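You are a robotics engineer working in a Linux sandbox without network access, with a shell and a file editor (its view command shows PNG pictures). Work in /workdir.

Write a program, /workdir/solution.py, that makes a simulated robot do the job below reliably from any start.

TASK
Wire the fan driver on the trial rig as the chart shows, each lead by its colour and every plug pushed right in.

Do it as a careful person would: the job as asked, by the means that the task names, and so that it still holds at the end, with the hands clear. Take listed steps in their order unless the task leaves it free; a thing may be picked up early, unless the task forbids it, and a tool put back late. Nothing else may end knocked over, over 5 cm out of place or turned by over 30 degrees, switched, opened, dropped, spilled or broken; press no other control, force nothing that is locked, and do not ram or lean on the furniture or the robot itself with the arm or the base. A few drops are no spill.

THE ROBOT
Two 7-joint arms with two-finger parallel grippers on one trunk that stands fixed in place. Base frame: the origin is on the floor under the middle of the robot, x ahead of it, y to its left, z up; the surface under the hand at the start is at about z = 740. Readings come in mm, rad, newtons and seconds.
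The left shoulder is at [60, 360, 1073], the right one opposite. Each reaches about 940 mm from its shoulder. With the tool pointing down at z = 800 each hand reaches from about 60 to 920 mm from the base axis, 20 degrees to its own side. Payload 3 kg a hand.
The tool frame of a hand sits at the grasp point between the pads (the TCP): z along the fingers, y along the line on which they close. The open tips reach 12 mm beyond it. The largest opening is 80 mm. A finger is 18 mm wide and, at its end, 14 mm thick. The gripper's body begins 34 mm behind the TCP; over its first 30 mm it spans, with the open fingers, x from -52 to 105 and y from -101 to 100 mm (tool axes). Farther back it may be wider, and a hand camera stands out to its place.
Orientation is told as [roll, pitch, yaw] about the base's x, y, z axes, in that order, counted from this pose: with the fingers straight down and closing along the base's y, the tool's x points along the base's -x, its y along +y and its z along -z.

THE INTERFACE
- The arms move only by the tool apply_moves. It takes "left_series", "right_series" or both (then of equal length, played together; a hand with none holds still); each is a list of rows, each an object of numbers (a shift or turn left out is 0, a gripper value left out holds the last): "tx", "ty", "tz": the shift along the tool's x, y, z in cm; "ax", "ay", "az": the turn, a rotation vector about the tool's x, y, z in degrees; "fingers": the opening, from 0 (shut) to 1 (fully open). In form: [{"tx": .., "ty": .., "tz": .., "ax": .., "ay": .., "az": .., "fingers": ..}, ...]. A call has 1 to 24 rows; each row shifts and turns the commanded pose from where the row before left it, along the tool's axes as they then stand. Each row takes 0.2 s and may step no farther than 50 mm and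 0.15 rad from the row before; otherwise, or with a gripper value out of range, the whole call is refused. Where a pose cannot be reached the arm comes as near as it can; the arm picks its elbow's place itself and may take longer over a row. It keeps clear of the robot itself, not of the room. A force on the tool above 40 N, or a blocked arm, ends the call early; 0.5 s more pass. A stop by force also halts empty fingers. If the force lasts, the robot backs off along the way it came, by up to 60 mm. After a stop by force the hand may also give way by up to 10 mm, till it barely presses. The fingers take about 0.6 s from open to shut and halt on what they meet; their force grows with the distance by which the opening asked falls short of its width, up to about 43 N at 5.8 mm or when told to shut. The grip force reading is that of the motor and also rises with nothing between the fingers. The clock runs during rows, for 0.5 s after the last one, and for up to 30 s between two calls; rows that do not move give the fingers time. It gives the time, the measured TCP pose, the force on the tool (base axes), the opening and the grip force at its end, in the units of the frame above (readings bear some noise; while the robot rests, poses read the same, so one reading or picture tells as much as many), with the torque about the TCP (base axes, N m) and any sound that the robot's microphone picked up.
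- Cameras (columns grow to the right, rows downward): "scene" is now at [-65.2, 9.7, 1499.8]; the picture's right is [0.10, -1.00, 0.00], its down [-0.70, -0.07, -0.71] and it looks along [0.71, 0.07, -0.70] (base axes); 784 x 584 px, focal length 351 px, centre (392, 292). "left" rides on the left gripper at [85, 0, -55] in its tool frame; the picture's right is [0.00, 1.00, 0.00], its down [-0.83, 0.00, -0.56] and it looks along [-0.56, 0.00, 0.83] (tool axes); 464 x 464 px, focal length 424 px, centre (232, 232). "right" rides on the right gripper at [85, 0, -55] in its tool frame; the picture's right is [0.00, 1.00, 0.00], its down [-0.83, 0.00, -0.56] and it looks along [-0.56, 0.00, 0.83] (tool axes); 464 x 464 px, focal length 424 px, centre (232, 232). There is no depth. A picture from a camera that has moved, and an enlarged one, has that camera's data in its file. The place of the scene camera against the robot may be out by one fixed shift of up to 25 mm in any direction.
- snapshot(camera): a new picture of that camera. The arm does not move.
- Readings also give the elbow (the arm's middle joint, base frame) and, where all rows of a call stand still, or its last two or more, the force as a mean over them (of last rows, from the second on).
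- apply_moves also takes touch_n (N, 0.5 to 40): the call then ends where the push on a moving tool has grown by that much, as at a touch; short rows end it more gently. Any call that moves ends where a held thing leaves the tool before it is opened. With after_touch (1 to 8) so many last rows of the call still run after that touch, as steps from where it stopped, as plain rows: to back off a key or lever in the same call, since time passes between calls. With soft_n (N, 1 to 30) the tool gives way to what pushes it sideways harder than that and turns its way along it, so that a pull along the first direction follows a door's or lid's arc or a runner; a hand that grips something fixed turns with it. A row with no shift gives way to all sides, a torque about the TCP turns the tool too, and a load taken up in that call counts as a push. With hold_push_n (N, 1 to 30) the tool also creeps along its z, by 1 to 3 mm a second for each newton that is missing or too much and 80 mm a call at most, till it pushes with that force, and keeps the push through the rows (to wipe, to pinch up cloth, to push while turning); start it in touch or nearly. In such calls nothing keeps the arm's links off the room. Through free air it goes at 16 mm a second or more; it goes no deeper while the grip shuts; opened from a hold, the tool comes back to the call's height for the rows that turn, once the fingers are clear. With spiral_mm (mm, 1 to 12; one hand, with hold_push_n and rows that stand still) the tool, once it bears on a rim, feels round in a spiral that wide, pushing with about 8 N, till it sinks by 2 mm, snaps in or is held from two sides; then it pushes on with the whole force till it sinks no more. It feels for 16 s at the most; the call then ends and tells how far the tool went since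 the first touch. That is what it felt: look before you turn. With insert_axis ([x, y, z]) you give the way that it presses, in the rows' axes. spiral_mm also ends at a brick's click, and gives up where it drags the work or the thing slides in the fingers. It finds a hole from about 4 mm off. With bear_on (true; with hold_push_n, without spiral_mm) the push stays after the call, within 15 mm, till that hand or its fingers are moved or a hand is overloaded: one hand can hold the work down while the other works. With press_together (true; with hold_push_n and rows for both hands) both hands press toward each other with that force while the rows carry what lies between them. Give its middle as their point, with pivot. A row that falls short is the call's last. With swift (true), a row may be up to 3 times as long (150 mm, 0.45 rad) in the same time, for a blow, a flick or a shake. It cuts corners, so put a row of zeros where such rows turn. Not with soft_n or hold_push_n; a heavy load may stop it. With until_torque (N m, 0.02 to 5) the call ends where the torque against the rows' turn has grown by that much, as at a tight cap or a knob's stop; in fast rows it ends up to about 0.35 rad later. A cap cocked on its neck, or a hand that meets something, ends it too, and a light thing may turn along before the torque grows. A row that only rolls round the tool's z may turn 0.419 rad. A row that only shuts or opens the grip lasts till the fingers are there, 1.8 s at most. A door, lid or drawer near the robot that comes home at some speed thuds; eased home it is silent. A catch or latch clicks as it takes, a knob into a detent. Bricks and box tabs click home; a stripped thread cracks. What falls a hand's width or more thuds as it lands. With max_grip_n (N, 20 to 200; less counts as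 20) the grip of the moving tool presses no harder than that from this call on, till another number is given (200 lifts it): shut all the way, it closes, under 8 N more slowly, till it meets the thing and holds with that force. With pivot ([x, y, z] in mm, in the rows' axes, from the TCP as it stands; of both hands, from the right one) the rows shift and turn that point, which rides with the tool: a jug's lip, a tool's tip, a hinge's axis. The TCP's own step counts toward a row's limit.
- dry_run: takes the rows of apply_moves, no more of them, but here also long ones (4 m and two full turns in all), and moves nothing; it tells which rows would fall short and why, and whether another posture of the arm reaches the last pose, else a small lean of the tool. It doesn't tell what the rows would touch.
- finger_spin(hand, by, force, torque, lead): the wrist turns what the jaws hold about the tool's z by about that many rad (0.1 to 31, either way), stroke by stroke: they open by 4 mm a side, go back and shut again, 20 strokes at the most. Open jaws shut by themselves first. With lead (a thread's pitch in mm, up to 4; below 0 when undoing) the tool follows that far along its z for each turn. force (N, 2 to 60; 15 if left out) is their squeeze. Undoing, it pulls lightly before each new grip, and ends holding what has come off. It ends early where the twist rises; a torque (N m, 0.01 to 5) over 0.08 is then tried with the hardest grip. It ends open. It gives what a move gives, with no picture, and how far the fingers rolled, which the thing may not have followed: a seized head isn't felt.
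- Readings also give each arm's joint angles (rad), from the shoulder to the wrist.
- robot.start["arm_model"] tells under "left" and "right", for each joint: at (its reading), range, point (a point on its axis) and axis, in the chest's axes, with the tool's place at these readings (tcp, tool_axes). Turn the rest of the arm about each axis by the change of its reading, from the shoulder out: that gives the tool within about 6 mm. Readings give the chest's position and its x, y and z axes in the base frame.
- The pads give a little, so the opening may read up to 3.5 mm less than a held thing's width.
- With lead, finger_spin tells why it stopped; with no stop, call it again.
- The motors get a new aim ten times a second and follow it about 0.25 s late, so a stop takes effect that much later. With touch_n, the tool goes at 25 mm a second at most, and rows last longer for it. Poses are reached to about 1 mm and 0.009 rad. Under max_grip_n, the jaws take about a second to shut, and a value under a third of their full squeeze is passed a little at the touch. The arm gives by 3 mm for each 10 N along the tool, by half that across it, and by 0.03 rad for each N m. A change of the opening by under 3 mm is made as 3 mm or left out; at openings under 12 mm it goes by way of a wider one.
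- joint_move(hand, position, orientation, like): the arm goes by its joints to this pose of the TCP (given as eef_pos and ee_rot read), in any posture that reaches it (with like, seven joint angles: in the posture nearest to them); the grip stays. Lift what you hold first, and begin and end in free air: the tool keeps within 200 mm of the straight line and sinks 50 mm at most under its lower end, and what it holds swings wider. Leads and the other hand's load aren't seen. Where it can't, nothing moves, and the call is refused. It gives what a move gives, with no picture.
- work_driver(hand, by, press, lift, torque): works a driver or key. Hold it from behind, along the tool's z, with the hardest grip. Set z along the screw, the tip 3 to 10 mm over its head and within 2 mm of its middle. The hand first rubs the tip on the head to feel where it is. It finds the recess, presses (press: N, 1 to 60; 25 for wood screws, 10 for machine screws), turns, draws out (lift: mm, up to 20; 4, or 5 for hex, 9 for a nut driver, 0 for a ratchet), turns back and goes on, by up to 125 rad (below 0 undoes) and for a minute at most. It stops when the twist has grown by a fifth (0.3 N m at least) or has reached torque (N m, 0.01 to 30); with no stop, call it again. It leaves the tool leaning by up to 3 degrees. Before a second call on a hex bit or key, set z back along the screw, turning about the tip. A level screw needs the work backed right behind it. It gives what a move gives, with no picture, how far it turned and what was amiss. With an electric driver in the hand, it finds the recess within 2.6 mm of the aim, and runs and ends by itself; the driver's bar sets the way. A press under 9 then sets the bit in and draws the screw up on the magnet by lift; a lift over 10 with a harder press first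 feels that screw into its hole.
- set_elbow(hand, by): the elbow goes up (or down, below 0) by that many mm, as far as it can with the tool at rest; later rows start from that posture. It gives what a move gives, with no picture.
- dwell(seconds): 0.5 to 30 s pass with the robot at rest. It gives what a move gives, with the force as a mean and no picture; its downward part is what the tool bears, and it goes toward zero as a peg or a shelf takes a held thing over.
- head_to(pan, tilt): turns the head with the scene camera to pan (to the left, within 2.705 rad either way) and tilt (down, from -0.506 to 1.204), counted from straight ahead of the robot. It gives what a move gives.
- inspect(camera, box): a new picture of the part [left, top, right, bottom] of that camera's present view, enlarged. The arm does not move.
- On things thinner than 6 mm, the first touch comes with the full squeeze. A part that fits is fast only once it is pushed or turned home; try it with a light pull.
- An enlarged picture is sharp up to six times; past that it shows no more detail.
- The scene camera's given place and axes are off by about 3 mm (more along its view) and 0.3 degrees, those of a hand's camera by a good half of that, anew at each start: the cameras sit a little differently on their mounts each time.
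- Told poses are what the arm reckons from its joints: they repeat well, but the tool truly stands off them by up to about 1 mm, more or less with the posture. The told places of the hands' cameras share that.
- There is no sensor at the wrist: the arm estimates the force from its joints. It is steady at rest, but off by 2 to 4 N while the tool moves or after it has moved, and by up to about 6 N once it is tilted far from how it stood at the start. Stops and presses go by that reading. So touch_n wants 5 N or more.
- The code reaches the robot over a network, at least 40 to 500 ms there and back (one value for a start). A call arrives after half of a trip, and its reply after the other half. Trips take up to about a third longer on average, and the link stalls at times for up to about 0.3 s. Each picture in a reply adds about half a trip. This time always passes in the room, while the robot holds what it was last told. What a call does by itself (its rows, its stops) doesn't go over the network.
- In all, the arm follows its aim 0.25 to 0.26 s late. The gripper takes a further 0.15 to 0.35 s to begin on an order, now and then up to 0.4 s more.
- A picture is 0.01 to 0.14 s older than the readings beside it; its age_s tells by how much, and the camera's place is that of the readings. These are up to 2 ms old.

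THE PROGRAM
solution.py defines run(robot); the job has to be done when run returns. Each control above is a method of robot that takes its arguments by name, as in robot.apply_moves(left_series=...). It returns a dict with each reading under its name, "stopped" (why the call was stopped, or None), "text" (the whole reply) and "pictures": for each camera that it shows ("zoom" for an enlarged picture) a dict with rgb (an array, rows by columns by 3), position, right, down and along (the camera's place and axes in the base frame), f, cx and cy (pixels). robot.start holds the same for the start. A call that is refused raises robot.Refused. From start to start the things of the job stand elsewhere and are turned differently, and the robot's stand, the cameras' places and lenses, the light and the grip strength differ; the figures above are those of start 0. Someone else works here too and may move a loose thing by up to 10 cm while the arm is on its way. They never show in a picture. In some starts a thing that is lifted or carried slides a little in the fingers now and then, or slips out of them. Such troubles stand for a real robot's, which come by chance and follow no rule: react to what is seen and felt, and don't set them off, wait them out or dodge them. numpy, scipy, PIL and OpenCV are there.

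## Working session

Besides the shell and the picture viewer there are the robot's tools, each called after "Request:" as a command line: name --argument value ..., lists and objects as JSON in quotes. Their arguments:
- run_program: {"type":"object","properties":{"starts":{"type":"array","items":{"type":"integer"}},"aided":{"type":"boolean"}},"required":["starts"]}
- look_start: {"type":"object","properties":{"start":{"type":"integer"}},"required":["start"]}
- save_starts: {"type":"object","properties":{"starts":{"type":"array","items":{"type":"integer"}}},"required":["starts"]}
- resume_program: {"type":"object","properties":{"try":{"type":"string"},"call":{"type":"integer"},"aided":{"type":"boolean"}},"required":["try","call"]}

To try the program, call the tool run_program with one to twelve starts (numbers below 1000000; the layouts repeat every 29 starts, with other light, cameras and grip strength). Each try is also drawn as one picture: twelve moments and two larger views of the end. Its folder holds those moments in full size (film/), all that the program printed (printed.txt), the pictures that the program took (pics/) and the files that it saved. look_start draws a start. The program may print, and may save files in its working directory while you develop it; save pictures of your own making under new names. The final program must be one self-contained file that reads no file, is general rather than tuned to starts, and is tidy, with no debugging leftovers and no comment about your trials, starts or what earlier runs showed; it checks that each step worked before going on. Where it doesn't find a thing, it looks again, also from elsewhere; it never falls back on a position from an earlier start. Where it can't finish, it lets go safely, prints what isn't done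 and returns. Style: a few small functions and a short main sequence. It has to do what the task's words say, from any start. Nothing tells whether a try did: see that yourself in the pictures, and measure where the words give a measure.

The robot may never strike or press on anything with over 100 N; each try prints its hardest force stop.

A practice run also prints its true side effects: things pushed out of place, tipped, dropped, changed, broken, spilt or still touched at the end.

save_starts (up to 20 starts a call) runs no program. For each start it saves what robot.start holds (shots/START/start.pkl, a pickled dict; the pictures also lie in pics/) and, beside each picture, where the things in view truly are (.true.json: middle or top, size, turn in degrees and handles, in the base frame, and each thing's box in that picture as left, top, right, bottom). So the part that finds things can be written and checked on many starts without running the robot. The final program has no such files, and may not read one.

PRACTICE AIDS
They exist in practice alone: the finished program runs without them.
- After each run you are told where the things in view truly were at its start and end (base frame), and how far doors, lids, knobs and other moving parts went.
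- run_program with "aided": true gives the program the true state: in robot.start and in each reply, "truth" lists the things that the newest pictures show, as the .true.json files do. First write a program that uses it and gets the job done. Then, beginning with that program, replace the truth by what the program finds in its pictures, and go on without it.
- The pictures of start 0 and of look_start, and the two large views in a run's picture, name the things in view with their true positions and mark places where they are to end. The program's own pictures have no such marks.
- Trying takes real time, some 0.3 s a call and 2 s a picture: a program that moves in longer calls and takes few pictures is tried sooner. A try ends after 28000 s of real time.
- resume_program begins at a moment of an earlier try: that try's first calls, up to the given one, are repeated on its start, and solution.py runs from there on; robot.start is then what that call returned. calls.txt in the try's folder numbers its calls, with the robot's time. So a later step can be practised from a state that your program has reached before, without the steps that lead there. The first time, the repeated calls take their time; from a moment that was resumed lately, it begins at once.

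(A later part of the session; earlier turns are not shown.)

```bash
cd /workdir; wc -l dev/core.py; cat dev/core.py
```

```text
746 dev/core.py
"""Wires the fan driver on the trial rig: four coloured leads, eight plugs, as the chart shows.

Lengths are in mm and angles in degrees. Places are given in the rig's frame: x runs into
its front (0 on the face), y to the left from the driver's middle, z up from the floor.
Poses are 4 x 4 matrices; a plug's x axis runs from its boot to its pin.
"""
from collections import Counter, namedtuple
from contextlib import suppress
from itertools import permutations, product

import cv2
import numpy as np
from numpy.linalg import inv, norm
from scipy.ndimage import map_coordinates
from scipy.optimize import minimize
from scipy.spatial.transform import Rotation

BENCH_Z, BENCH_FRONT = 740.0, -305.0
LYING_Z, TRAVEL_Z = BENCH_Z + 7, BENCH_Z + 98
SOCKETS = np.array([[0, y, BENCH_Z + 34] for y in (304, 184.4, 81, 27, -27, -81, -189.7, -309.5)])
BARREL_RADIUS, HALF_BARREL = 7.0, 13.0
HUES = {'red': (-22, 22), 'yellow': (25, 70), 'green': (90, 160), 'blue': (200, 246)}
PARK = {'left': (450, 490, 1060), 'right': (450, -490, 1060)}
FROM_ABOVE = np.array([[0, -1, 0], [-1, 0, 0], [0, 0, -1.0]]).T
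FROM_FRONT = np.array([[0, -1, 0], [0, 0, -1], [1, 0, 0.0]]).T
FINGER_BOX = [112, 224, 352, 464]

Plug = namedtuple('Plug', 'colour pose')
Grip = namedtuple('Grip', 'pose opening gap force')
Bench = namedtuple('Bench', 'loose fitted cables')
Job = namedtuple('Job', 'hand plug grip socket')


# ---------------------------------------------------------------- geometry

def pose(place, yaw=0.0, pitch=0.0):
    matrix = np.eye(4)
    matrix[:3, :3] = Rotation.from_euler('ZY', [yaw, pitch], degrees=True).as_matrix()
    matrix[:3, 3] = place
    return matrix


def tool_pose(place, yaw=0.0, tilt=20.0):
    """The fingers point down, leaning forward by tilt."""
    return pose(place, yaw, -tilt) @ np.diag([-1.0, 1, -1, 1])


def apply(matrix, points):
    return np.asarray(points) @ matrix[:3, :3].T + matrix[:3, 3]


def yaw_of(matrix):
    return np.degrees(np.arctan2(matrix[1, 0], matrix[0, 0]))


def apart(one, other):
    return norm(one[:3, 3] - other[:3, 3])


def raised(tool):
    return pose([0, 0, TRAVEL_Z - tool[2, 3]]) @ tool


def backed(tool, by):
    return tool @ pose([0, 0, -by])


def seat(socket):
    """The pose of a plug that is pushed right into the socket at this place."""
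    return pose(socket - [HALF_BARREL, 0, 0])


def meet(origins, rays):
    """The point nearest to all lines, and how far it is off the worst of them."""
    across = [np.eye(3) - np.outer(ray, ray) / (ray @ ray) for ray in rays]
    point = np.linalg.solve(sum(across), sum(a @ o for a, o in zip(across, origins)))
    return point, max(norm(a @ (point - o)) for a, o in zip(across, origins))


# A plug goes in held by the sides of its barrel. If it slides in that grip, it is pressed home
# with a finger on each side of its boot. Where there is no room for the side grip, the plug is
# first taken by the two ends of its barrel, or askew, and laid down somewhere better.
SIDE_GRIP = Grip(tool_pose([-6.5, 0, 8.5]), 25, (11.5, 14.5), 200)
BOOT_GRIP = Grip(tool_pose([-31, 0, 7]), 25, (7, 11), 200)
END_GRIPS = [Grip(tool_pose([0, 0, 0], side + skew, tilt) @ pose([-3, 0, -14]), 36 + abs(skew) / 4,
                  (23, 46), 20)
             for skew in (0, 8, -8, 16, -16, 24, -24) for tilt in (20, 28) for side in (90, -90)]
SKEW_GRIPS = [Grip(tool_pose([0, 0, 0], side + skew, tilt) @ pose([back, 0, -10]), 26 + abs(skew) / 2.5,
                   (11, 36), 30)
              for skew in (0, 15, -15, 30, -30, 45, -45, 60, -60) for back in (-1, 7) for tilt in (20, 28)
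              for side in (0, 180)]


# ---------------------------------------------------------------- the robot

class View:
    """A picture with its pinhole camera; a flattened one also has a scale in px per mm."""

    def __init__(self, rgb, position, axes, f, centre, scale=None):
        self.rgb, self.position, self.axes = rgb, position, axes
        self.f, self.centre, self.scale = f, centre, scale

    def project(self, points):
        local = (np.asarray(points) - self.position) @ self.axes
        return self.centre + self.f * local[..., :2] / np.maximum(local[..., 2:], 1e-3)

    def ray(self, pixels):
        return (np.asarray(pixels) - self.centre) / self.f @ self.axes[:, :2].T + self.axes[:, 2]

    def point(self, pixels):
        return self.position + self.ray(pixels) * self.f / self.scale


class Robot:
    """The robot's controls and readings in the rig's frame."""

    def __init__(self, robot):
        self.robot, self.reply = robot, robot.start
        self.frame, self.scene_shift, self.scene = np.eye(4), np.zeros(3), None
        self.aims, self.postures = {hand: self.tool(hand) for hand in PARK}, {}

    def tool(self, hand):
        tool = pose(self.reply[hand + '_eef_pos'])
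        tool[:3, :3] = Rotation.from_euler('xyz', self.reply[hand + '_ee_rot']).as_matrix()
        return inv(self.frame) @ tool @ tool_pose([0, 0, 0], tilt=0)

    def aim(self, hand):
        return inv(self.frame) @ self.aims[hand]

    def force(self, hand):
        return self.reply[hand + '_wrist_force'] @ self.frame[:3, :3]

    def holds(self, hand, grip):
        return grip.gap[0] < self.reply[hand + '_finger_gap'] < grip.gap[1]

    def rows(self, hand, goals, step, turn):
        rows, start = [], self.aim(hand)
        for goal in goals:
            change = inv(start) @ goal
            spin = Rotation.from_matrix(change[:3, :3]).as_rotvec(degrees=True)
            count = int(max(norm(change[:3, 3]) / step, norm(spin) / turn)) + 1
            for k in range(count):
                shift = Rotation.from_rotvec(-spin * k / count, degrees=True).apply(change[:3, 3])
                values = np.r_[shift / 10, spin] / count
                rows.append(dict(zip(('tx', 'ty', 'tz', 'ax', 'ay', 'az'), values.tolist())))
            start = goal
        return rows

    def move(self, hand, *goals, step=45, opening=None, **options):
        """Goes through the poses in straight lines; False if it was stopped or fell short."""
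        rows = self.rows(hand, goals, step, 8)
        if opening is not None:
            rows[0]['fingers'] = opening / 80
        for k in range(0, len(rows), 24):
            self.reply = self.robot.apply_moves(**{hand + '_series': rows[k:k + 24]}, **options)
            if self.reply['stopped']:
                break
        short = apart(self.tool(hand), goals[-1]) > 5 and norm(self.force(hand)) < 7
        failed = bool(self.reply['stopped']) or short
        self.aims[hand] = self.frame @ (self.tool(hand) if failed else goals[-1])
        return not failed

    def nudge(self, hand, shift, **options):
        return self.move(hand, pose(shift) @ self.aim(hand), **options)

    def settle(self):
        self.reply = self.robot.dwell(seconds=0.5)

    def true_up(self, hand, goal):
        """Goes on to a pose close by, making up for the arm's lag behind its aim."""
        self.settle()
        self.nudge(hand, goal[:3, 3] - self.tool(hand)[:3, 3])

    def reaches(self, hand, *goals):
        rows = self.rows(hand, goals, 250, 45)
        return 'fall short' not in self.robot.dry_run(**{hand + '_series': rows})['text']

    def fingers(self, hand, opening, **options):
        rows = [{'fingers': opening / 80}]
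        self.reply = self.robot.apply_moves(**{hand + '_series': rows}, **options)
        if self.reply['stopped']:
            self.aims[hand] = self.frame @ self.tool(hand)

    def park(self, hand):
        """Takes the hand, and an elbow that has wandered, out of the scene camera's way."""
        arrived = self.move(hand, inv(self.frame) @ tool_pose(PARK[hand], tilt=0))
        now = self.reply[hand + '_elbow'], self.reply[hand + '_joint angles']
        elbow, joints = self.postures.setdefault(hand, now)
        if not arrived or norm(np.subtract(now[0], elbow)) > 60:
            with suppress(self.robot.Refused):
                self.reply = self.robot.joint_move(hand=hand, position=list(PARK[hand]),
                                                   orientation=[0, 0, 0], like=list(joints))
                self.aims[hand] = self.frame @ self.tool(hand)

    def look(self, camera, box=None):
        if camera != 'scene':
            self.settle()
        if box is None:
            picture = self.robot.snapshot(camera=camera)['pictures'][camera]
        else:
            picture = self.robot.inspect(camera=camera, box=box)['pictures']['zoom']
        position = picture['position'] + self.scene_shift * (camera == 'scene')
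        axes = np.array([picture['right'], picture['down'], picture['along']]).T
        return View(picture['rgb'], apply(inv(self.frame), position), self.frame[:3, :3].T @ axes,
                    picture['f'], np.array([picture['cx'], picture['cy']]) - 0.5)

    def turn_head(self, pan, tilt):
        self.reply = self.robot.head_to(pan=pan, tilt=tilt)
        self.scene = self.look('scene'), self.frame

    def zoom(self, xs, ys, zs):
        """An enlarged scene picture of that block of space."""
        view, frame = self.scene
        corners = [(x, y, z) for x in xs for y in ys for z in zs]
        pixels = view.project(apply(inv(frame) @ self.frame, corners) - self.scene_shift)
        pixels = np.clip(pixels, 0, view.rgb.shape[1::-1])
        return self.look('scene', [int(v) for v in (*pixels.min(0), *pixels.max(0))])

    def bench_views(self):
        return [self.zoom((-330, 50), (y - 225, y + 225), (BENCH_Z,)) for y in (-420, 0, 420)]


# ---------------------------------------------------------------- pictures

def flatten(views, middle, axes, size, scale):
    """Joins pictures from one place into a true-to-scale one of the plane through middle."""
    offset = (np.asarray(middle) - views[0].position) @ axes
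    shape = np.multiply(size, scale).astype(int)
    flat = View(np.zeros((*shape[::-1], 3), np.uint8), views[0].position, axes, offset[2] * scale,
                shape / 2 - offset[:2] * scale, scale)
    points, best = flat.point(np.dstack(np.meshgrid(*map(np.arange, shape)))), 0
    for view in views:
        pixels = view.project(points).astype(np.float32)
        margin = np.minimum(pixels, np.subtract(view.rgb.shape[1::-1], 1) - pixels).min(2)
        flat.rgb[margin > best] = cv2.remap(view.rgb, pixels, None, cv2.INTER_LINEAR)[margin > best]
        best = np.maximum(best, margin)
    return flat


def blur(image, sigma):
    return cv2.GaussianBlur(image.astype(np.float32), (0, 0), sigma)


def sample(image, pixels):
    return map_coordinates(image, [pixels[..., 1], pixels[..., 0]], order=1)


def colour_maps(rgb):
    """How surely, from 0 to 1, each pixel has each lead's colour."""
    hue, saturation, value = cv2.split(cv2.cvtColor(blur(rgb, 0.7) / 255, cv2.COLOR_RGB2HSV))
    strength = np.interp(saturation, [0.2, 0.37, 0.47, 0.65], [0, 0.7, 0.7, 1])
    strength *= np.clip(saturation * value / 0.08 - 0.5, 0, 1)
    return {colour: strength * ((hue - low) % 360 < high - low) for colour, (low, high) in HUES.items()}


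def colour_masks(rgb):
    return {colour: strength > 0.62 for colour, strength in colour_maps(rgb).items()}


def uncovered(strength, flat):
    """A map of one colour, filled in where another lead lies across it."""
    size = int(5 * flat.scale) * 2 + 1
    disc = cv2.getStructuringElement(cv2.MORPH_ELLIPSE, (size, size))
    others = blur(sum(colour_masks(flat.rgb).values()) * (strength == 0), 1.5 * flat.scale) > 0.2
    return np.where(others, cv2.morphologyEx(strength, cv2.MORPH_CLOSE, disc), strength)


def find_holes(flat, least):
    """Dark holes in light rings: their places on the flattened plane, the clearest first."""
    grey = np.log(blur(flat.rgb.mean(2), 0.5 * flat.scale + 0.3) + 25)
    around = [cv2.warpAffine(grey, np.c_[np.eye(2), 4.6 * flat.scale * np.r_[np.cos(a), np.sin(a)]],
                             grey.shape[::-1]) for a in np.arange(8) * np.pi / 4]
    depth = np.min(around, 0) - grey
    count, labels = cv2.connectedComponents((depth > least).astype(np.uint8))
    holes = []
    for label in range(1, count):
        rows, columns = np.nonzero(labels == label)
        weights = depth[rows, columns] - least
        holes.append((weights.sum(), flat.point(weights @ np.c_[columns, rows] / weights.sum())))
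    return [place for _, place in sorted(holes, key=lambda hole: -hole[0])]


def find_sockets(flat):
    """The eight holes that are spaced like the rig's sockets, or None."""
    holes = np.array(find_holes(flat, 0.12))
    length = SOCKETS[0, 1] - SOCKETS[-1, 1]
    best, sockets = 25, None
    for left, right in permutations(holes, 2):
        if left[1] > right[1] and abs(norm(left - right) / length - 1) < 0.06:
            expected = right + np.outer(SOCKETS[:, 1] - SOCKETS[-1, 1], left - right) / length
            misses = norm(expected[:, None] - holes, axis=2)
            if np.minimum(misses.min(1), 8).sum() < best:
                best = np.minimum(misses.min(1), 8).sum()
                sockets = np.where(misses.min(1)[:, None] < 4, holes[misses.argmin(1)], expected)
    return sockets


def read_wiring(view):
    """The colours of the eight wires where they leave the chart's boxes, from left to right."""
    flat = flatten([view], (180, 0, BENCH_Z + 230), FROM_FRONT, (900, 360), 1)
    labels = sum(k * mask for k, mask in enumerate(colour_masks(flat.rgb).values(), 1))
    votes = Counter()
    for slope in np.arange(-0.3, 0.3, 0.02):
        shear = np.array([[1, 0, 0], [slope, 1, -450 * slope]])
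        for row in cv2.warpAffine(labels.astype(np.uint8), shear, (900, 360), flags=cv2.INTER_NEAREST):
            edges = np.flatnonzero(np.diff(row, prepend=0, append=0))
            wires = [row[a] for a, b in zip(edges, edges[1:]) if row[a] and 2 <= b - a <= 10]
            for k in range(len(wires) - 7):
                if sorted(wires[k:k + 8]) == [1, 1, 2, 2, 3, 3, 4, 4]:
                    votes[tuple(list(HUES)[wire - 1] for wire in wires[k:k + 8])] += 1
    ranked = votes.most_common(2) + [(None, 0)] * 2
    return ranked[0][0] if ranked[0][1] >= 2 * ranked[1][1] + 10 else None


def match(view, mask, plug_pose):
    """How well a plug in this pose explains the mask: up to 1 for its outline, 0.3 for its boot."""
    turn = np.arange(16) * np.pi / 8
    rims = [np.c_[np.full(16, x), BARREL_RADIUS * np.cos(turn), BARREL_RADIUS * np.sin(turn)]
            for x in (-HALF_BARREL, HALF_BARREL)]
    hull = cv2.convexHull(view.project(apply(plug_pose, np.vstack(rims))).astype(np.float32))[:, 0]
    hull = np.vstack([hull, hull[:1]])
    along = np.r_[0, np.cumsum(norm(np.diff(hull, axis=0), axis=1))]
    outline = np.c_[tuple(np.interp(np.arange(64) / 64 * along[-1], along, c) for c in hull.T)]
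    outward = np.multiply.outer([0.03, 0.07, 0.13, 0.22, 0.35], outline - outline.mean(0))
    boot = view.project(apply(plug_pose, [(x, y, 0) for x in (-17, -20, -23) for y in (-2, 2)]))
    contrast = sample(mask, outline - outward) - sample(mask, outline + outward)
< truncated lines 329-421 >
...obot.bench_views(), (-140, 0, SOCKETS[0, 2]), FROM_ABOVE, (1260, 340), 1)
        rough = find_sockets(flat)
        if rough is None:
            continue
        rough, camera = apply(robot.frame, rough), apply(robot.frame, flat.position)
        along = np.polyfit(SOCKETS[:, 1], rough, 1)[0]
        yaw = np.degrees(np.arctan2(-along[0], along[1]))
        robot.frame = pose(rough.mean(0), yaw) @ pose(-SOCKETS.mean(0))
        offsets = []
        for hand, socket in (('left', SOCKETS[0]), ('right', SOCKETS[-1])):
            sighted = sight_socket(robot, hand, socket, 55)
            offsets += [sighted[0] - socket] if sighted else []
            robot.park(hand)
        if len(offsets) == 2:
            robot.frame = robot.frame @ pose(np.mean(offsets, 0) * [1, 1, 0])
            robot.scene_shift = meet(apply(robot.frame, SOCKETS), rough - camera)[0] - camera
            return True
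    return False


def read_chart(robot):
    """The colour that each socket takes, from left to right, or None."""
    for y in (0, 120, -120):
        wiring = read_wiring(robot.zoom((180,), (y - 330, y + 330), (BENCH_Z + 70, BENCH_Z + 380)))
        if wiring:
            return wiring
    for hand, y in (('left', 60), ('right', -60)):
        robot.move(hand, tool_pose([-170, y, BENCH_Z + 330], tilt=40))
        wiring = read_wiring(robot.look(hand))
        robot.park(hand)
        if wiring:
            return wiring
    return None


def fitted_plugs(views, wiring):
    """The plugs that stand in their sockets, by socket number."""
    fitted = {}
    for k, colour in enumerate(wiring):
        home = seat(SOCKETS[k])
        found, score = fit_plug([seen_from_above(views, Plug(colour, home), 2)], home, (0, 1))
        if score > 0.75 and abs(found[1, 3] - home[1, 3]) < 3 and apart(found, home) < 10:
            fitted[k] = Plug(colour, found)
    return fitted


def looks_at_bench(robot):
    """Pictures of the bench: from the scene camera, then, as long as asked for, from the hands."""
    yield robot.bench_views()
    for hand, side in (('left', 1), ('right', -1)):
        views = []
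        for y in (480, 280, 80):
            robot.move(hand, tool_pose([-110, side * y, BENCH_Z + 280], tilt=-15))
            views.append([robot.look(hand)])
        robot.park(hand)
        yield from views


def survey(robot, wiring):
    """Where all plugs and leads are."""
    fitted, plugs, cables = {}, [], {}
    for views in looks_at_bench(robot):
        fitted = fitted_plugs(views, wiring) | fitted
        found, points = find_leads(flatten(views, (-150, 0, LYING_Z), FROM_ABOVE, (1260, 340), 1))
        for new in found:
            if all(apart(new.pose, old.pose) > 20 for old in plugs if old.colour == new.colour):
                plugs.append(new)
        cables = cables or points
        wanted = Counter(colour for k, colour in enumerate(wiring) if k not in fitted)
        loose = [p for colour in HUES for p in [p for p in plugs if p.colour == colour][:wanted[colour]]]
        if len(loose) + len(fitted) == len(wiring):
            break
    return Bench(loose, fitted, cables)


# ---------------------------------------------------------------- planning

def clearance(tool, opening, balls):
    """The least distance between the hand and obstacles given as rows of x, y, z, radius."""
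    half = opening / 2
    parts = np.array([[(-21, 0, -100), (21, 101, -34)],             # body
                      [(-52, 0, -80), (-20, 22, -41)],              # block
                      [(70, 0, -74), (106, 17, -44)],               # camera
                      [(-10, half, -34), (10, half + 24, -14)],     # knuckles
                      [(-9, half, -14), (9, half + 14, 12)]])       # finger ends
    local = apply(inv(tool), balls[:, :3])[:, None]
    local[..., 1] = abs(local[..., 1])
    outside = np.maximum(parts[:, 0] - local, local - parts[:, 1])
    distance = norm(np.maximum(outside, 0), axis=2) + np.minimum(outside.max(2), 0)
    return (distance.min(1) - balls[:, 3]).min(initial=99)


def rig_balls():
    """The rig's front, its top and the taller parts behind the front."""
    profile = [(0, z) for z in range(10, 74, 7)] + [(10, 73)] + [(20, z) for z in range(73, 120, 7)]
    return np.array([(x, y, BENCH_Z + z, 0) for x, z in profile for y in range(-360, 361, 8)], float)


def plug_balls(plugs):
    balls = np.array([(-20, 0, 0, 4), (-7, 0, 0, 8), (0, 0, 0, 8), (7, 0, 0, 8), (18, 0, 0, 3)], float)
    return np.vstack([balls[:0]] + [np.c_[apply(plug.pose, balls[:, :3]), balls[:, 3]] for plug in plugs])


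def hard_things(bench, plug):
    others = [other for other in (*bench.loose, *bench.fitted.values()) if other is not plug]
    return np.vstack([rig_balls(), plug_balls(others)])


def other_leads(cables, plug):
    points = np.vstack([cables[colour] for colour in cables if colour != plug.colour])
    return np.c_[points, np.ones(len(points))]


def other_end(bench, plug):
    return next((other for other in (*bench.loose, *bench.fitted.values())
                 if other.colour == plug.colour and other is not plug), plug)


def socket_for(bench, plug, wiring):
    """A lead's left plug goes into its left socket."""
    free = [k for k, colour in enumerate(wiring) if colour == plug.colour and k not in bench.fitted]
    return free[0] if plug.pose[1, 3] > other_end(bench, plug).pose[1, 3] else free[-1]


def hands_for(y):
    return ('left', 'right') if y > 0 else ('right', 'left')


def is_home(bench, socket):
    return socket in bench.fitted and bench.fitted[socket].pose[0, 3] > -HALF_BARREL - 2


def insertion(robot, plug, grip, socket):
    """The job of putting this plug straight into the socket, if a hand can do it."""
    take, put = plug.pose @ grip.pose, seat(SOCKETS[socket]) @ grip.pose
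    for hand in hands_for(apply(robot.frame @ plug.pose, [100, 0, 0])[1]):
        if robot.reaches(hand, raised(take), take, raised(put), pose([12, 0, 0]) @ put):
            return Job(hand, plug, grip, socket)
    return None


def relocation(robot, bench, plug, skip):
    """The job of laying this plug elsewhere, if a hand can do it; skip varies the grip."""
    hard, jobs = hard_things(bench, plug), []
    for grip in END_GRIPS + SKEW_GRIPS:
        take = plug.pose @ grip.pose
        if abs(yaw_of(take @ tool_pose([0, 0, 0], tilt=0))) < 115 and clearance(take, grip.opening, hard) > 2:
            hand = next((hand for hand in hands_for(apply(robot.frame, take[:3, 3])[1])
                         if robot.reaches(hand, raised(take), take)), None)
            jobs += [Job(hand, plug, grip, None)] if hand else []
        if len(jobs) > skip:
            break
    return jobs[-1] if jobs else None


def next_job(robot, bench, wiring, tries):
    """Plugs too near the rig are moved first; then the inner ones go in before the outer ones."""
    choices = [(-9000, 'press', plug, socket) for socket, plug in bench.fitted.items()
               if not is_home(bench, socket) and tries[socket, 'press'] < 2]
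    for plug in bench.loose:
        socket, take = socket_for(bench, plug, wiring), plug.pose @ SIDE_GRIP.pose
        far_end = other_end(bench, plug).pose
        drag = max(0, apart(seat(SOCKETS[socket]), far_end) - apart(plug.pose, far_end))
        cost = abs(plug.pose[1, 3]) + 2 * drag
        inserts, moves = tries[socket, 'insert'], tries[socket, 'move']
        cramped = clearance(take, SIDE_GRIP.opening, rig_balls()) < 4
        choices.append((cost + 400 * (moves - inserts / 2) + (-800 if cramped else 400), 'move', plug, socket))
        if not cramped and clearance(take, SIDE_GRIP.opening, hard_things(bench, plug)) > 2:
            tangled = clearance(take, SIDE_GRIP.opening, other_leads(bench.cables, plug)) < 1
            choices.append((cost + 300 * inserts + 1100 * tangled, 'insert', plug, socket))
    for _, kind, plug, socket in sorted(choices, key=lambda choice: choice[0]):
        job = (relocation(robot, bench, plug, tries[socket, kind] % 4) if kind == 'move'
               else insertion(robot, plug, BOOT_GRIP if kind == 'press' else SIDE_GRIP, socket))
        if job:
            tries[socket, kind] += 1
            return job
    return None


def free_spots(bench, plug):
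    """Places to lay the plug down where it can be taken by its sides, the best first."""
    far_end, leads = other_end(bench, plug).pose, other_leads(bench.cables, plug)
    hard, spots = hard_things(bench, plug), []
    span = apart(plug.pose, far_end)
    for x in np.arange(-125, BENCH_FRONT + 45, -15):
        for y in plug.pose[1, 3] + np.arange(-180, 181, 20):
            spot = pose([x, y, LYING_Z], 85 if y > far_end[1, 3] else -85)
            tail = apply(spot, [(-length, 0, 0) for length in (40, 70, 100)])
            room = min(norm(leads[:, :3] - spot[:3, 3], axis=1).min(initial=99) - 35,
                       norm(hard[:, None, :3] - tail, axis=2).min() - 20,
                       clearance(spot @ SIDE_GRIP.pose, SIDE_GRIP.opening, hard) - 5, 20)
            stretch = apart(spot, far_end) - span
            cost = 0.3 * apart(spot, plug.pose) + 4 * max(stretch + 10, 0) + 0.3 * abs(stretch) - 8 * room
            spots.append((cost + 300 * (abs(y) > 520), spot))
    return [spot for _, spot in sorted(spots, key=lambda spot: spot[0])]


# ---------------------------------------------------------------- handling

def look_closely(robot, job):
    """Measures the plug from the hand that is to take it; None if it is no longer there."""
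    hand, plug, grip = job.hand, job.plug, job.grip
    if not robot.move(hand, raised(plug.pose @ grip.pose), opening=grip.opening):
        return None
    found, score = fit_plug([seen_from_above([robot.look(hand)], plug, 3)], plug.pose, (0, 1, 3))
    return found if score > 0.65 and apart(found, plug.pose) < 15 else None


def take(robot, job, plug_pose):
    """Comes down on the plug and closes the hand; True if it holds the plug."""
    hand, grip, goal = job.hand, job.grip, plug_pose @ job.grip.pose
    robot.move(hand, backed(goal, 45), backed(goal, 20))
    robot.move(hand, goal, step=3, touch_n=8)
    if apart(robot.tool(hand), goal) > 6:
        return False
    robot.fingers(hand, 0, max_grip_n=grip.force)
    return robot.holds(hand, grip)


def let_go(robot, job):
    robot.fingers(job.hand, job.grip.opening)
    clear = backed(robot.tool(job.hand), 45)
    robot.move(job.hand, clear, raised(clear))


def lift(robot, job):
    clear = backed(robot.tool(job.hand), 40)
    return robot.move(job.hand, clear, raised(clear), step=15) and robot.holds(job.hand, job.grip)


def lay_down(robot, job, bench):
    hand, grip = job.hand, job.grip
    for spot in (*free_spots(bench, job.plug)[:30], job.plug.pose):
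        goal = spot @ grip.pose
        if robot.holds(hand, grip) and robot.reaches(hand, raised(goal), goal):
            if robot.move(hand, raised(goal), pose([0, 0, 20]) @ goal, step=20):
                robot.move(hand, pose([0, 0, 1]) @ goal, step=3, touch_n=8)
            return


def push(robot, hand, limit):
    """Pushes straight in, up to x = limit at most. A side load would jam the pin, so the hand gives
    way to it, and wiggles where the plug sticks. Tells whether the plug clicked, and whether it
    gave way to a light push, as a pin does that has found its hole."""
    rest, force, clicked, stuck, light = robot.force(hand), np.zeros(3), False, 0, []
    while stuck < 10 and robot.tool(hand)[0, 3] < limit and not (clicked and force[0] < -17):
        shift = np.clip([(28 + force[0]) / 3.2, *0.25 * force[1:]], [-1, -1, -1], [3, 1, 1])
        shift[1:] *= force[0] < -7
        if force[0] < -23:
            shift[1:] += 1.5 * np.array([np.sin(2.4 * stuck), np.cos(2.4 * stuck)])
            stuck += 1
        if not robot.nudge(hand, shift):
            break
        force = robot.force(hand) - rest
        clicked = clicked or 'snap' in str(robot.reply.get('heard'))
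        light += [robot.tool(hand)[0, 3]] if -19 < force[0] < -4 else []
    robot.nudge(hand, [robot.tool(hand)[0, 3] + 1 - robot.aim(hand)[0, 3], 0, 0], step=4)
    return clicked, np.ptp(light or [0]) > 1.5


def press(robot, hand, plug_pose):
    """Pushes on the back of the barrel of a plug that stands in its socket."""
    goal = plug_pose @ BOOT_GRIP.pose
    robot.fingers(hand, BOOT_GRIP.opening)
    if robot.move(hand, goal, step=5, touch_n=10):
        robot.true_up(hand, goal)
        robot.fingers(hand, np.mean(BOOT_GRIP.gap))
        push(robot, hand, goal[0, 3] + 20)


def plug_in(robot, job):
    """Measures the socket and the plug in the hand, lines them up and pushes the plug home."""
    hand = job.hand
    for _ in range(2):
        sighted = sight_socket(robot, hand, SOCKETS[job.socket], 12, FINGER_BOX)
        if sighted is None or not robot.holds(hand, job.grip):
            return False
        place, view = sighted
        tool = robot.tool(hand)
        guesses = [tool @ inv(job.grip.pose) @ pose([0, 0, z], 0, pitch)
                   for z in (-2, 1) for pitch in (-8, 0, 8)]
        held, score = best_fit([seen_in_hand(view, job.plug.colour)], guesses, (1, 2, 4))
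        goal = seat(place) @ inv(held) @ tool
        if score < 0.7 or abs(held[2, 0]) > 0.2 or clearance(goal, 13, rig_balls()) < -2:
            return False
        robot.move(hand, pose([-26, 0, 0]) @ goal, step=15)
        for distance in (21, 16):
            robot.true_up(hand, pose([-distance, 0, 0]) @ goal)
        clicked, entered = push(robot, hand, goal[0, 3] + 4)
        if entered and not clicked:
            press(robot, hand, seat(np.array([place[0] - 4, robot.tool(hand)[1, 3], place[2]])))
        if entered or clicked:
            return True
        robot.move(hand, pose([-35, 0, 0]) @ goal, step=10)
    return False


def do_job(robot, job, bench):
    found = look_closely(robot, job)
    if found is not None and job.grip is BOOT_GRIP:
        robot.move(job.hand, backed(found @ job.grip.pose, 25))
        press(robot, job.hand, found)
    elif found is not None and take(robot, job, found) and lift(robot, job):
        if job.socket is None or not plug_in(robot, job):
            lay_down(robot, job, bench)
    let_go(robot, job)


def run(robot):
    robot = Robot(robot)
    for hand in PARK:
        robot.park(hand)
    if not locate_rig(robot):
        print('Not done: the trial rig was not found.')
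        return
    wiring = read_chart(robot)
    if wiring is None:
        print('Not done: the chart could not be read.')
        return
    tries = Counter()
    bench = survey(robot, wiring)
    while sum(tries.values()) < 40 and (job := next_job(robot, bench, wiring, tries)):
        do_job(robot, job, bench)
        robot.park(job.hand)
        bench = survey(robot, wiring)
    for k, colour in enumerate(wiring):
        if not is_home(bench, k):
            print(f'Not done: the {colour} plug is not home in socket {k + 1} from the left.')
```

```bash
cd /workdir; cat dev/hooks.py; cat dev/lg.sh; cat dev/build.sh; ls runs | tail -20
```

```text
# ======== development hooks (not part of the final program)
import pickle as _pk, time as _tm, traceback as _tb
np.set_printoptions(precision=1, suppress=True, linewidth=220)
_S = dict(robot=None, log=[], pics=[], truth={}, calls=0)
def _L(*a):
    r = _S['robot']
    _S['log'].append('%6.1f c%-4d ' % (r.reply['clock'] if r else 0, _S['calls']) + ' '.join(str(x) for x in a))
def _P(m):
    if m is None: return 'None'
    return '(%.1f %.1f %.1f y%.0f p%.1f)' % (*m[:3, 3], yaw_of(m), np.degrees(-np.arcsin(m[2, 0])))
class _Spy:
    def __init__(s, r): s.r = r; s.start = r.start; s.Refused = r.Refused
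    def __getattr__(s, n):
        def f(**k):
            out = getattr(s.r, n)(**k); _S['calls'] += 1
            if n == 'dry_run':
                if 'fall short' in out['text']: _L('   dry', list(k)[0], out['text'][:150].replace('\n', ' '))
            elif out.get('stopped') or out.get('heard'):
                _L('   !!', n, 'heard', out.get('heard'), 'stop', str(out.get('stopped'))[:140])
            if out.get('truth'): _S['truth'] = out['truth']
            return out
        return f
def _wrap(name, after=None, before=None):
    f = globals()[name]
    def g(*a, **k):
        if before: before(*a, **k)
        out = f(*a, **k)
        if after: after(out, *a, **k)
        return out
    globals()[name] = g
_init = Robot.__init__
def _i(s, r): _init(s, r); _S['robot'] = s
Robot.__init__ = _i
_look = Robot.look
def _lk(s, camera, box=None):
    v = _look(s, camera, box)
    _S['pics'].append(dict(call=_S['calls'], camera=camera, box=box, view={k: x for k, x in v.__dict__.items() if k != 'rgb'}, tool={h: s.tool(h) for h in PARK},
                           tag=_S.get('tag'), frame=s.frame, truth=_S['truth']))
    return v
Robot.look = _lk
_move = Robot.move
def _mv(s, hand, *goals, **k):
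    ok = _move(s, hand, *goals, **k)
    T = s.tool(hand); e = T[:3, 3] - goals[-1][:3, 3]
    a = np.degrees(Rotation.from_matrix(T[:3, :3].T @ goals[-1][:3, :3]).magnitude())
    if _S.get('push'): _S['push'].append('%.1f/%.0f,%.0f,%.0f' % (T[0, 3], *(s.force(hand) * [-1, 1, 1])) + ('*' if s.reply.get('heard') else ''))
    elif norm(e) > 2.5 or a > 2 or norm(s.force(hand)) > 7: _L('   off', hand, e, 'ang %.1f' % a, 'F', s.force(hand))
    return ok
Robot.move = _mv
def _true(colour, near):
    r = _S['robot']; ps = [t for t in _S['truth'] if t['name'] == colour + ' plug']
    if not ps: return ''
    c = apply(inv(r.frame), [t['centre'] for t in ps]); k = norm(c - near[:3, 3], axis=1).argmin()
    return 'true %s t%s' % (c[k], ps[k]['tilt'])
def _surv(b, robot, wiring):
    _S['pics'][-1]['bench'] = dict(loose=[tuple(p) for p in b.loose], fitted={k: tuple(p) for k, p in b.fitted.items()})
    _L('SURVEY', ' '.join('%s%s' % (p.colour[0], '(%.0f %.0f y%.0f)' % (*p.pose[:2, 3], yaw_of(p.pose))) for p in b.loose), '| in', ' '.join('%d:%.1f,%.1f' % (k, *(p.pose[:2, 3] - seat(SOCKETS[k])[:2, 3])) for k, p in b.fitted.items()))
_wrap('survey', _surv, lambda *a: _S.update(tag='survey'))
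_wrap('locate_rig', lambda o, r: _L('RIG', o, _P(r.frame), 'shift', r.scene_shift), lambda *a: _S.update(tag='rig'))
_wrap('read_chart', lambda o, r: _L('CHART', o), lambda *a: _S.update(tag='chart'))
_wrap('next_job', lambda j, r, *a: _L('JOB', j and (j.hand, j.plug.colour, _P(j.plug.pose), 'socket', j.socket, 'grip', _P(j.grip.pose @ tool_pose([0, 0, 0], tilt=0)), 'elbow', j and np.array(r.reply[j.hand + '_elbow']))))
_wrap('look_closely', lambda o, r, j: _L('  close', _P(o), _true(j.plug.colour, j.plug.pose)), lambda r, j: _S.update(tag='close ' + j.plug.colour))
_wrap('take', lambda o, r, j, p: _L('  take', o, 'gap', r.reply[j.hand + '_finger_gap'], 'z %.1f' % r.tool(j.hand)[2, 3]))
_wrap('lift', lambda o, r, j: _L('  lift', o, 'gap', r.reply[j.hand + '_finger_gap']))
_wrap('lay_down', lambda o, r, j, b: _L('  laid', _P(r.tool(j.hand) @ inv(j.grip.pose)), 'gap', r.reply[j.hand + '_finger_gap']))
_wrap('sight_socket', lambda o, r, h, s, *a: _L('  sight', o and o[0] - s))
_wrap('plug_in', lambda o, r, j: _L('  plug_in', o), lambda r, j: _S.update(tag='in ' + j.plug.colour, job=j))
def _fit(o, seen, guess, free):
    if len(seen) == 2: _L('  fit2', _P(o[0]), 'score %.2f' % o[1])
_wrap('fit_plug', _fit)
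def _bf(o, seen, guesses, free):
    if tuple(free) == (1, 2, 4):
        j = _S['job']; _L('  held', _P(j.grip.pose @ inv(_S['robot'].tool(j.hand)) @ o[0]), 'score %.2f' % o[1], _true(j.plug.colour, o[0]), 'vs', o[0][:3, 3])
_wrap('best_fit', _bf)
def _pa(o, r, h, l):
    _L('  push', tuple(map(bool, o)), ' '.join(_S['push']), 'end', r.tool(h)[:3, 3]); _S['push'] = None
_wrap('press', None, lambda *a: _L('  PRESS'))
_wrap('push', _pa, lambda r, h, l: _S.update(push=[str(r.tool(h)[:3, 3])]))
_run = run
def run(robot):
    t = _tm.time()
    try: _run(_Spy(robot))
    except Exception: _L(_tb.format_exc()); print(_tb.format_exc()[-600:])
    open('log.txt', 'w').write('\n'.join(_S['log']) + '\n')
    _pk.dump(_S['pics'], open('pics.pkl', 'wb'))
    n = lambda w: sum(w in l for l in _S['log'])
    print('jobs', n('JOB') - 1, 'laid', n('  laid'), 'takefail', n('take False'), 'press', n('PRESS'), 'noclick', n('push (False'), 'closefail', n('close None'), 'infail', n('plug_in False'), 'stops', sum('!!' in l and 'stop None' not in l for l in _S['log']), 'clock', round(_S['robot'].reply['clock']), 'real', round(_tm.time() - t))
#!/bin/sh
# compact log view
grep -v -e ' dry ' -e 'fit2' -e 'heard snap stop None' -e 'plug_in True' -e 'lift True' /workdir/runs/$1/log.txt | sed -e "s/np.float64//g; s/'//g; s/, elbow.*//; s/, grip, (-5.0.*//; s/  */ /g; s/ p-0.0)/)/g; s/ p0.0)/)/g; s/ 747.0 y/ y/g" | cut -c1-${2:-200}
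cd /workdir; cat dev/core.py dev/hooks.py > solution.py; python3 -c "import solution"
009_start1
010_start0
011_start0
012_start0
013_start1
013_start15
013_start3
013_start6
014_start1
014_start10
014_start15
014_start6
015_start6
016_start1
017_start1
017_start10
017_start11
017_start12
017_start15
017_start6
```

```bash
cd /workdir; sed -n 325,425p dev/core.py
```

```text
    boot = view.project(apply(plug_pose, [(x, y, 0) for x in (-17, -20, -23) for y in (-2, 2)]))
    contrast = sample(mask, outline - outward) - sample(mask, outline + outward)
    return contrast.mean() + 0.3 * sample(mask, boot).mean()


def fit_plug(seen, guess, free):
    """Fits the free ones of x, y, z, yaw and pitch to (view, map) pairs: the pose, its match."""
    def posed(values):
        change = np.zeros(5)
        change[list(free)] = values
        return guess @ pose(change[:3], *3 * change[3:])

    def misfit(values):
        return -np.mean([match(view, mask, posed(values)) for view, mask in seen])

    values = np.zeros(len(free))
    for size in (2.5, 0.8):
        simplex = values + size * np.eye(len(free) + 1, len(free), -1)
        values = minimize(misfit, values, method='Nelder-Mead',
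                          options=dict(initial_simplex=simplex, xatol=0.05, fatol=1e-3)).x
    return posed(values), -misfit(values)


def best_fit(seen, guesses, free):
    return max((fit_plug(seen, guess, free) for guess in guesses), key=lambda fit: fit[1])


def find_leads(flat):
    """Loose plugs, the clearest first, and each lead's points in a picture of the bench top."""
    plugs, cables = [], {}
    pixels = np.dstack(np.meshgrid(*map(np.arange, flat.rgb.shape[1::-1])))
    x = flat.point(pixels)[..., 0]
    square = np.ones((int(34 * flat.scale) | 1,) * 2, np.uint8)
    for colour, mask in colour_masks(flat.rgb).items():
        wide = cv2.dilate(cv2.morphologyEx(mask.astype(np.uint8), cv2.MORPH_OPEN, square), square)
        mask = mask & (x < -2) & (x > BENCH_FRONT) & (wide == 0)
        rays = flat.ray(pixels[mask][::int(4 * flat.scale ** 2)])
        cables[colour] = flat.position + rays * (flat.position[2] - BENCH_Z - 2)
        mask = uncovered(mask.astype(np.uint8), flat)
        density, seen = blur(mask, 5 * flat.scale), [(flat, blur(mask, 0.6 * flat.scale))]
        for _ in range(4):
            _, peak, _, pixel = cv2.minMaxLoc(density)
            if peak < 0.55:
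                break
            guesses = sorted((pose(flat.point(pixel), yaw) for yaw in range(0, 360, 20)),
                             key=lambda guess: -match(*seen[0], guess))
            opposite = guesses[0] @ pose([0, 0, 0], 180)
            found, score = best_fit(seen, (*guesses[:2], opposite), (0, 1, 3))
            if score > 0.65:
                plugs.append((score, Plug(colour, found)))
            cv2.circle(density, pixel, int(25 * flat.scale), 0, -1)
    return [plug for _, plug in sorted(plugs, key=lambda found: -found[0])], cables


def seen_from_above(views, plug, scale):
    """The plug's surroundings with a map of the most vivid part of its colour there."""
    flat = flatten(views, plug.pose[:3, 3], FROM_ABOVE, (100, 100), scale)
    chroma = np.ptp(blur(flat.rgb, 0.7), axis=2) * (colour_maps(flat.rgb)[plug.colour] > 0)
    vivid = np.clip(chroma / max(np.percentile(chroma, 98.5), 30) / 0.3 - 1.1, 0, 1)
    return flat, blur(uncovered(vivid, flat), scale / 2)


def seen_in_hand(view, colour):
    """The view with its map of that colour, closed over the glare that lies across a barrel."""
    return view, blur(cv2.morphologyEx(colour_maps(view.rgb)[colour], cv2.MORPH_CLOSE, np.ones((55, 1))), 2.5)


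# ---------------------------------------------------------------- finding things

def sight_socket(robot, hand, socket, within, box=None):
    """Looks at a socket from both sides: its place and the last picture, or None."""
    earlier = []
    for side in (28, -28, 44, -44, 14, -14):
        if not robot.move(hand, tool_pose([-46 - within, socket[1] + side, TRAVEL_Z]), step=30):
            return None
        view = robot.look(hand, box)
        flat = flatten([view], socket, FROM_FRONT, (2 * within + 20,) * 2, 4)
        leads = blur(sum(colour_masks(flat.rgb).values()), 3 * flat.scale)
        lines = [(view.position, hole - view.position) for hole in find_holes(flat, 0.25)
                 if sample(leads, flat.project([hole]))[0] < 0.1]
        for new, old in product(lines, earlier):
            place, miss = meet(*zip(new, old))
            if (miss < 0.7 and norm(new[0] - old[0]) > 25
                    and norm(place - socket) < within and abs(place[2] - socket[2]) < 6):
                return place, view
        earlier += lines
    return None


def locate_rig(robot):
    """Finds the rig with the scene camera, then exactly with the hands, and trues up the former."""
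    for pan, ahead in ((0, 860), (0.25, 860), (-0.25, 860), (0, 660), (0, 1000)):
        robot.frame = pose([ahead, 400 * pan, 0])
        robot.turn_head(pan, 0.85)
        flat = flatten(robot.bench_views(), (-140, 0, SOCKETS[0, 2]), FROM_ABOVE, (1260, 340), 1)
        rough = find_sockets(flat)
        if rough is None:
            continue
        rough, camera = apply(robot.frame, rough), apply(robot.frame, flat.position)
        along = np.polyfit(SOCKETS[:, 1], rough, 1)[0]
        yaw = np.degrees(np.arctan2(-along[0], along[1]))
```

```bash
cd /workdir; sh dev/lg.sh 017_start10 220 | awk '$1>120 && $1<260' | cut -c1-260
```

```text
 133.6 c104 push (True, True) [-38.6 -26.8 781.3] -35.1/-2,-2,-0 -32.7/-1,-0,0 -29.5/-1,-1,-0 -28.5/5,-0,-1 -26.6/6,2,3 -25.5/13,-2,3 -22.6/14,-1,2 -20.8/17,2,1* -20.8/5,-0,-2 end [-20.8 -26.4 781.2]
 139.7 c110 SURVEY r(-176 124 y138) r(-175 -265 y-102) y(-221 405 y90) y(-216 -197 y-89) g(-189 226 y89) g(-191 -276 y-89) b(-132 -169 y-90) | in 4:0.1,0.1
 139.7 c111 JOB (right, blue, (-132.0 -169.0 y-90), socket, 6, grip, (-6.5 0.0 8.5 y0 p-20.0)
 145.9 c114 close (-132.1 -168.8 y-101) true [-130.6 -169.5 747. ] t90
 150.9 c117 take True gap 12.8 z 755.0
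 160.5 c124 sight [ 1.7 -1.3 -1.4]
 160.5 c124 held (0.3 -1.0 -0.8 y0 p0.9) score 0.88 true [ -49.7 -216.6 829. ] t90 vs [ -51.1 -217.7 828. ]
 174.1 c137 push (True, True) [ -34.3 -190.5 781.6] -31.7/-0,0,-0 -28.2/1,1,0 -26.0/4,2,0 -24.7/7,2,2 -22.4/9,1,1 -20.1/11,-0,2* -20.0/20,-1,2 -20.1/3,1,-3 end [ -20.1 -189.4 781.7]
 179.7 c140 off right [ 0.3 -0.4 -2.5] ang 0.6 F [ 0.7 0.9 -0.4]
 193.3 c153 off left [ 0. 1.8 -1.8] ang 0.4 F [ 3.1 -2.5 -0.5]
 195.0 c155 !! apply_moves heard thud stop None
 210.3 c165 SURVEY r(-237 -407 y51) r(-71 -465 y53) y(-221 405 y90) y(-216 -197 y-89) g(-192 -277 y-90) g(-189 226 y89) | in 4:0.1,0.0 6:0.0,0.1
 210.3 c166 JOB (right, green, (-192.1 -277.0 y-90), socket, 5, grip, (-6.5 0.0 8.5 y0 p-20.0)
 215.4 c169 close (-192.0 -276.6 y-90) true [-190.8 -277.4 747. ] t90
 220.0 c172 take True gap 12.5 z 756.1
 228.8 c179 sight [ 2.6 -0.9 -1.8]
 228.8 c179 held (0.4 -0.9 -1.7 y0 p1.7) score 0.95 true [ -50.5 -108.6 830. ] t90 vs [ -51.3 -109.5 828.8]
 241.8 c192 push (True, True) [-33. -81.1 781.6] -30.7/1,0,2 -28.1/3,-0,2 -26.3/6,0,3 -24.7/11,-1,3 -23.6/15,-2,2 -20.4/14,-2,3* -19.4/19,-0,3 -19.4/1,4,-1 end [-19.4 -80.6 782.1]
 248.0 c198 SURVEY r(-248 -397 y27) r(-72 -462 y52) y(-221 405 y90) y(-216 -197 y-89) g(-189 232 y90) | in 4:0.0,0.1 5:-0.9,0.1 6:-0.3,0.2
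 248.0 c199 JOB (left, yellow, (-221.0 405.0 y90), socket, 2, grip, (-6.5 0.0 8.5 y0 p-20.0)
 253.9 c202 close (-220.2 403.0 y90) true [-219.6 405.7 747. ] t90
 258.5 c205 take True gap 12.6 z 755.7
```

```bash
cd /workdir; ls runs/017_start10; ls runs/017_start10/pics | awk -F_ '$1>100 && $1<170' | grep png | tr '\n' ' '; sed -n 136,166p runs/017_start10/calls.txt | cut -c1-200; cat dev/ld.py
```

```text
calls.txt
film
film.png
log.txt
pics
pics.pkl
printed.txt
solution.py
107_zoom.png 110_zoom.png 131_zoom.png 132_zoom.png 133_zoom.png 137_right.png 146_zoom.png 149_zoom.png 168_zoom.png 169_zoom.png 136 173.1 s apply_moves
137 174.1 s apply_moves
138 175.6 s apply_moves
139 176.6 s apply_moves
140 179.7 s apply_moves
141 179.8 s inspect
142 180.0 s inspect
143 180.3 s inspect
144 183.1 s apply_moves
145 184.3 s dwell
146 184.4 s snapshot
147 186.1 s apply_moves
148 187.2 s dwell
149 187.4 s snapshot
150 189.4 s apply_moves
151 190.5 s dwell
152 190.6 s snapshot
153 193.3 s apply_moves
154 195.0 s joint_move
155 198.4 s apply_moves
156 199.6 s dwell
157 199.7 s snapshot
158 201.4 s apply_moves
159 202.5 s dwell
160 202.7 s snapshot
161 204.4 s apply_moves
162 205.6 s dwell
163 205.7 s snapshot
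164 208.8 s apply_moves
165 210.3 s joint_move
166 211.0 s dry_run
import sys,pickle,time,glob,os; sys.path.insert(0,'/workdir/dev')
from core import *
import core
from v import tile
from PIL import Image
np.set_printoptions(precision=1,suppress=True,linewidth=200)
def load(run):
    run=glob.glob(f'/workdir/runs/{run}*')[0] if not os.path.isdir(f'/workdir/runs/{run}') else f'/workdir/runs/{run}'
    P=pickle.load(open(run+'/pics.pkl','rb'))
    F=sorted(glob.glob(run+'/pics/*.png'),key=lambda f:int(os.path.basename(f).split('_')[0]))[3:]
    assert len(F)==len(P),(len(F),len(P))
    for p,f in zip(P,F): p['file']=f
    return {p['call']:p for p in P}
def view(p):
    return View(np.array(Image.open(p['file']).convert('RGB')),**p['view'])
def PP(m): return '(%.1f %.1f %.1f y%.1f p%.1f)' % (*m[:3, 3], yaw_of(m), np.degrees(-np.arcsin(m[2, 0])))
def draw(v,T,col=(255,255,255),im=None):
    im=v.rgb.copy() if im is None else im
    turn=np.arange(32)*np.pi/16
    for x in(-13,13):
        r=v.project(apply(T,np.c_[np.full(32,x),7*np.cos(turn),7*np.sin(turn)]))
        cv2.polylines(im,[(r*16).astype(np.int32)],True,col,1,cv2.LINE_AA,4)
    return im
def true(p,colour,near):
    ps=[t for t in p['truth'] if t['name']==colour+' plug']
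    c=apply(inv(p['frame']),[t['centre'] for t in ps]); k=norm(c-near,axis=1).argmin(); return c[k],ps[k]
```

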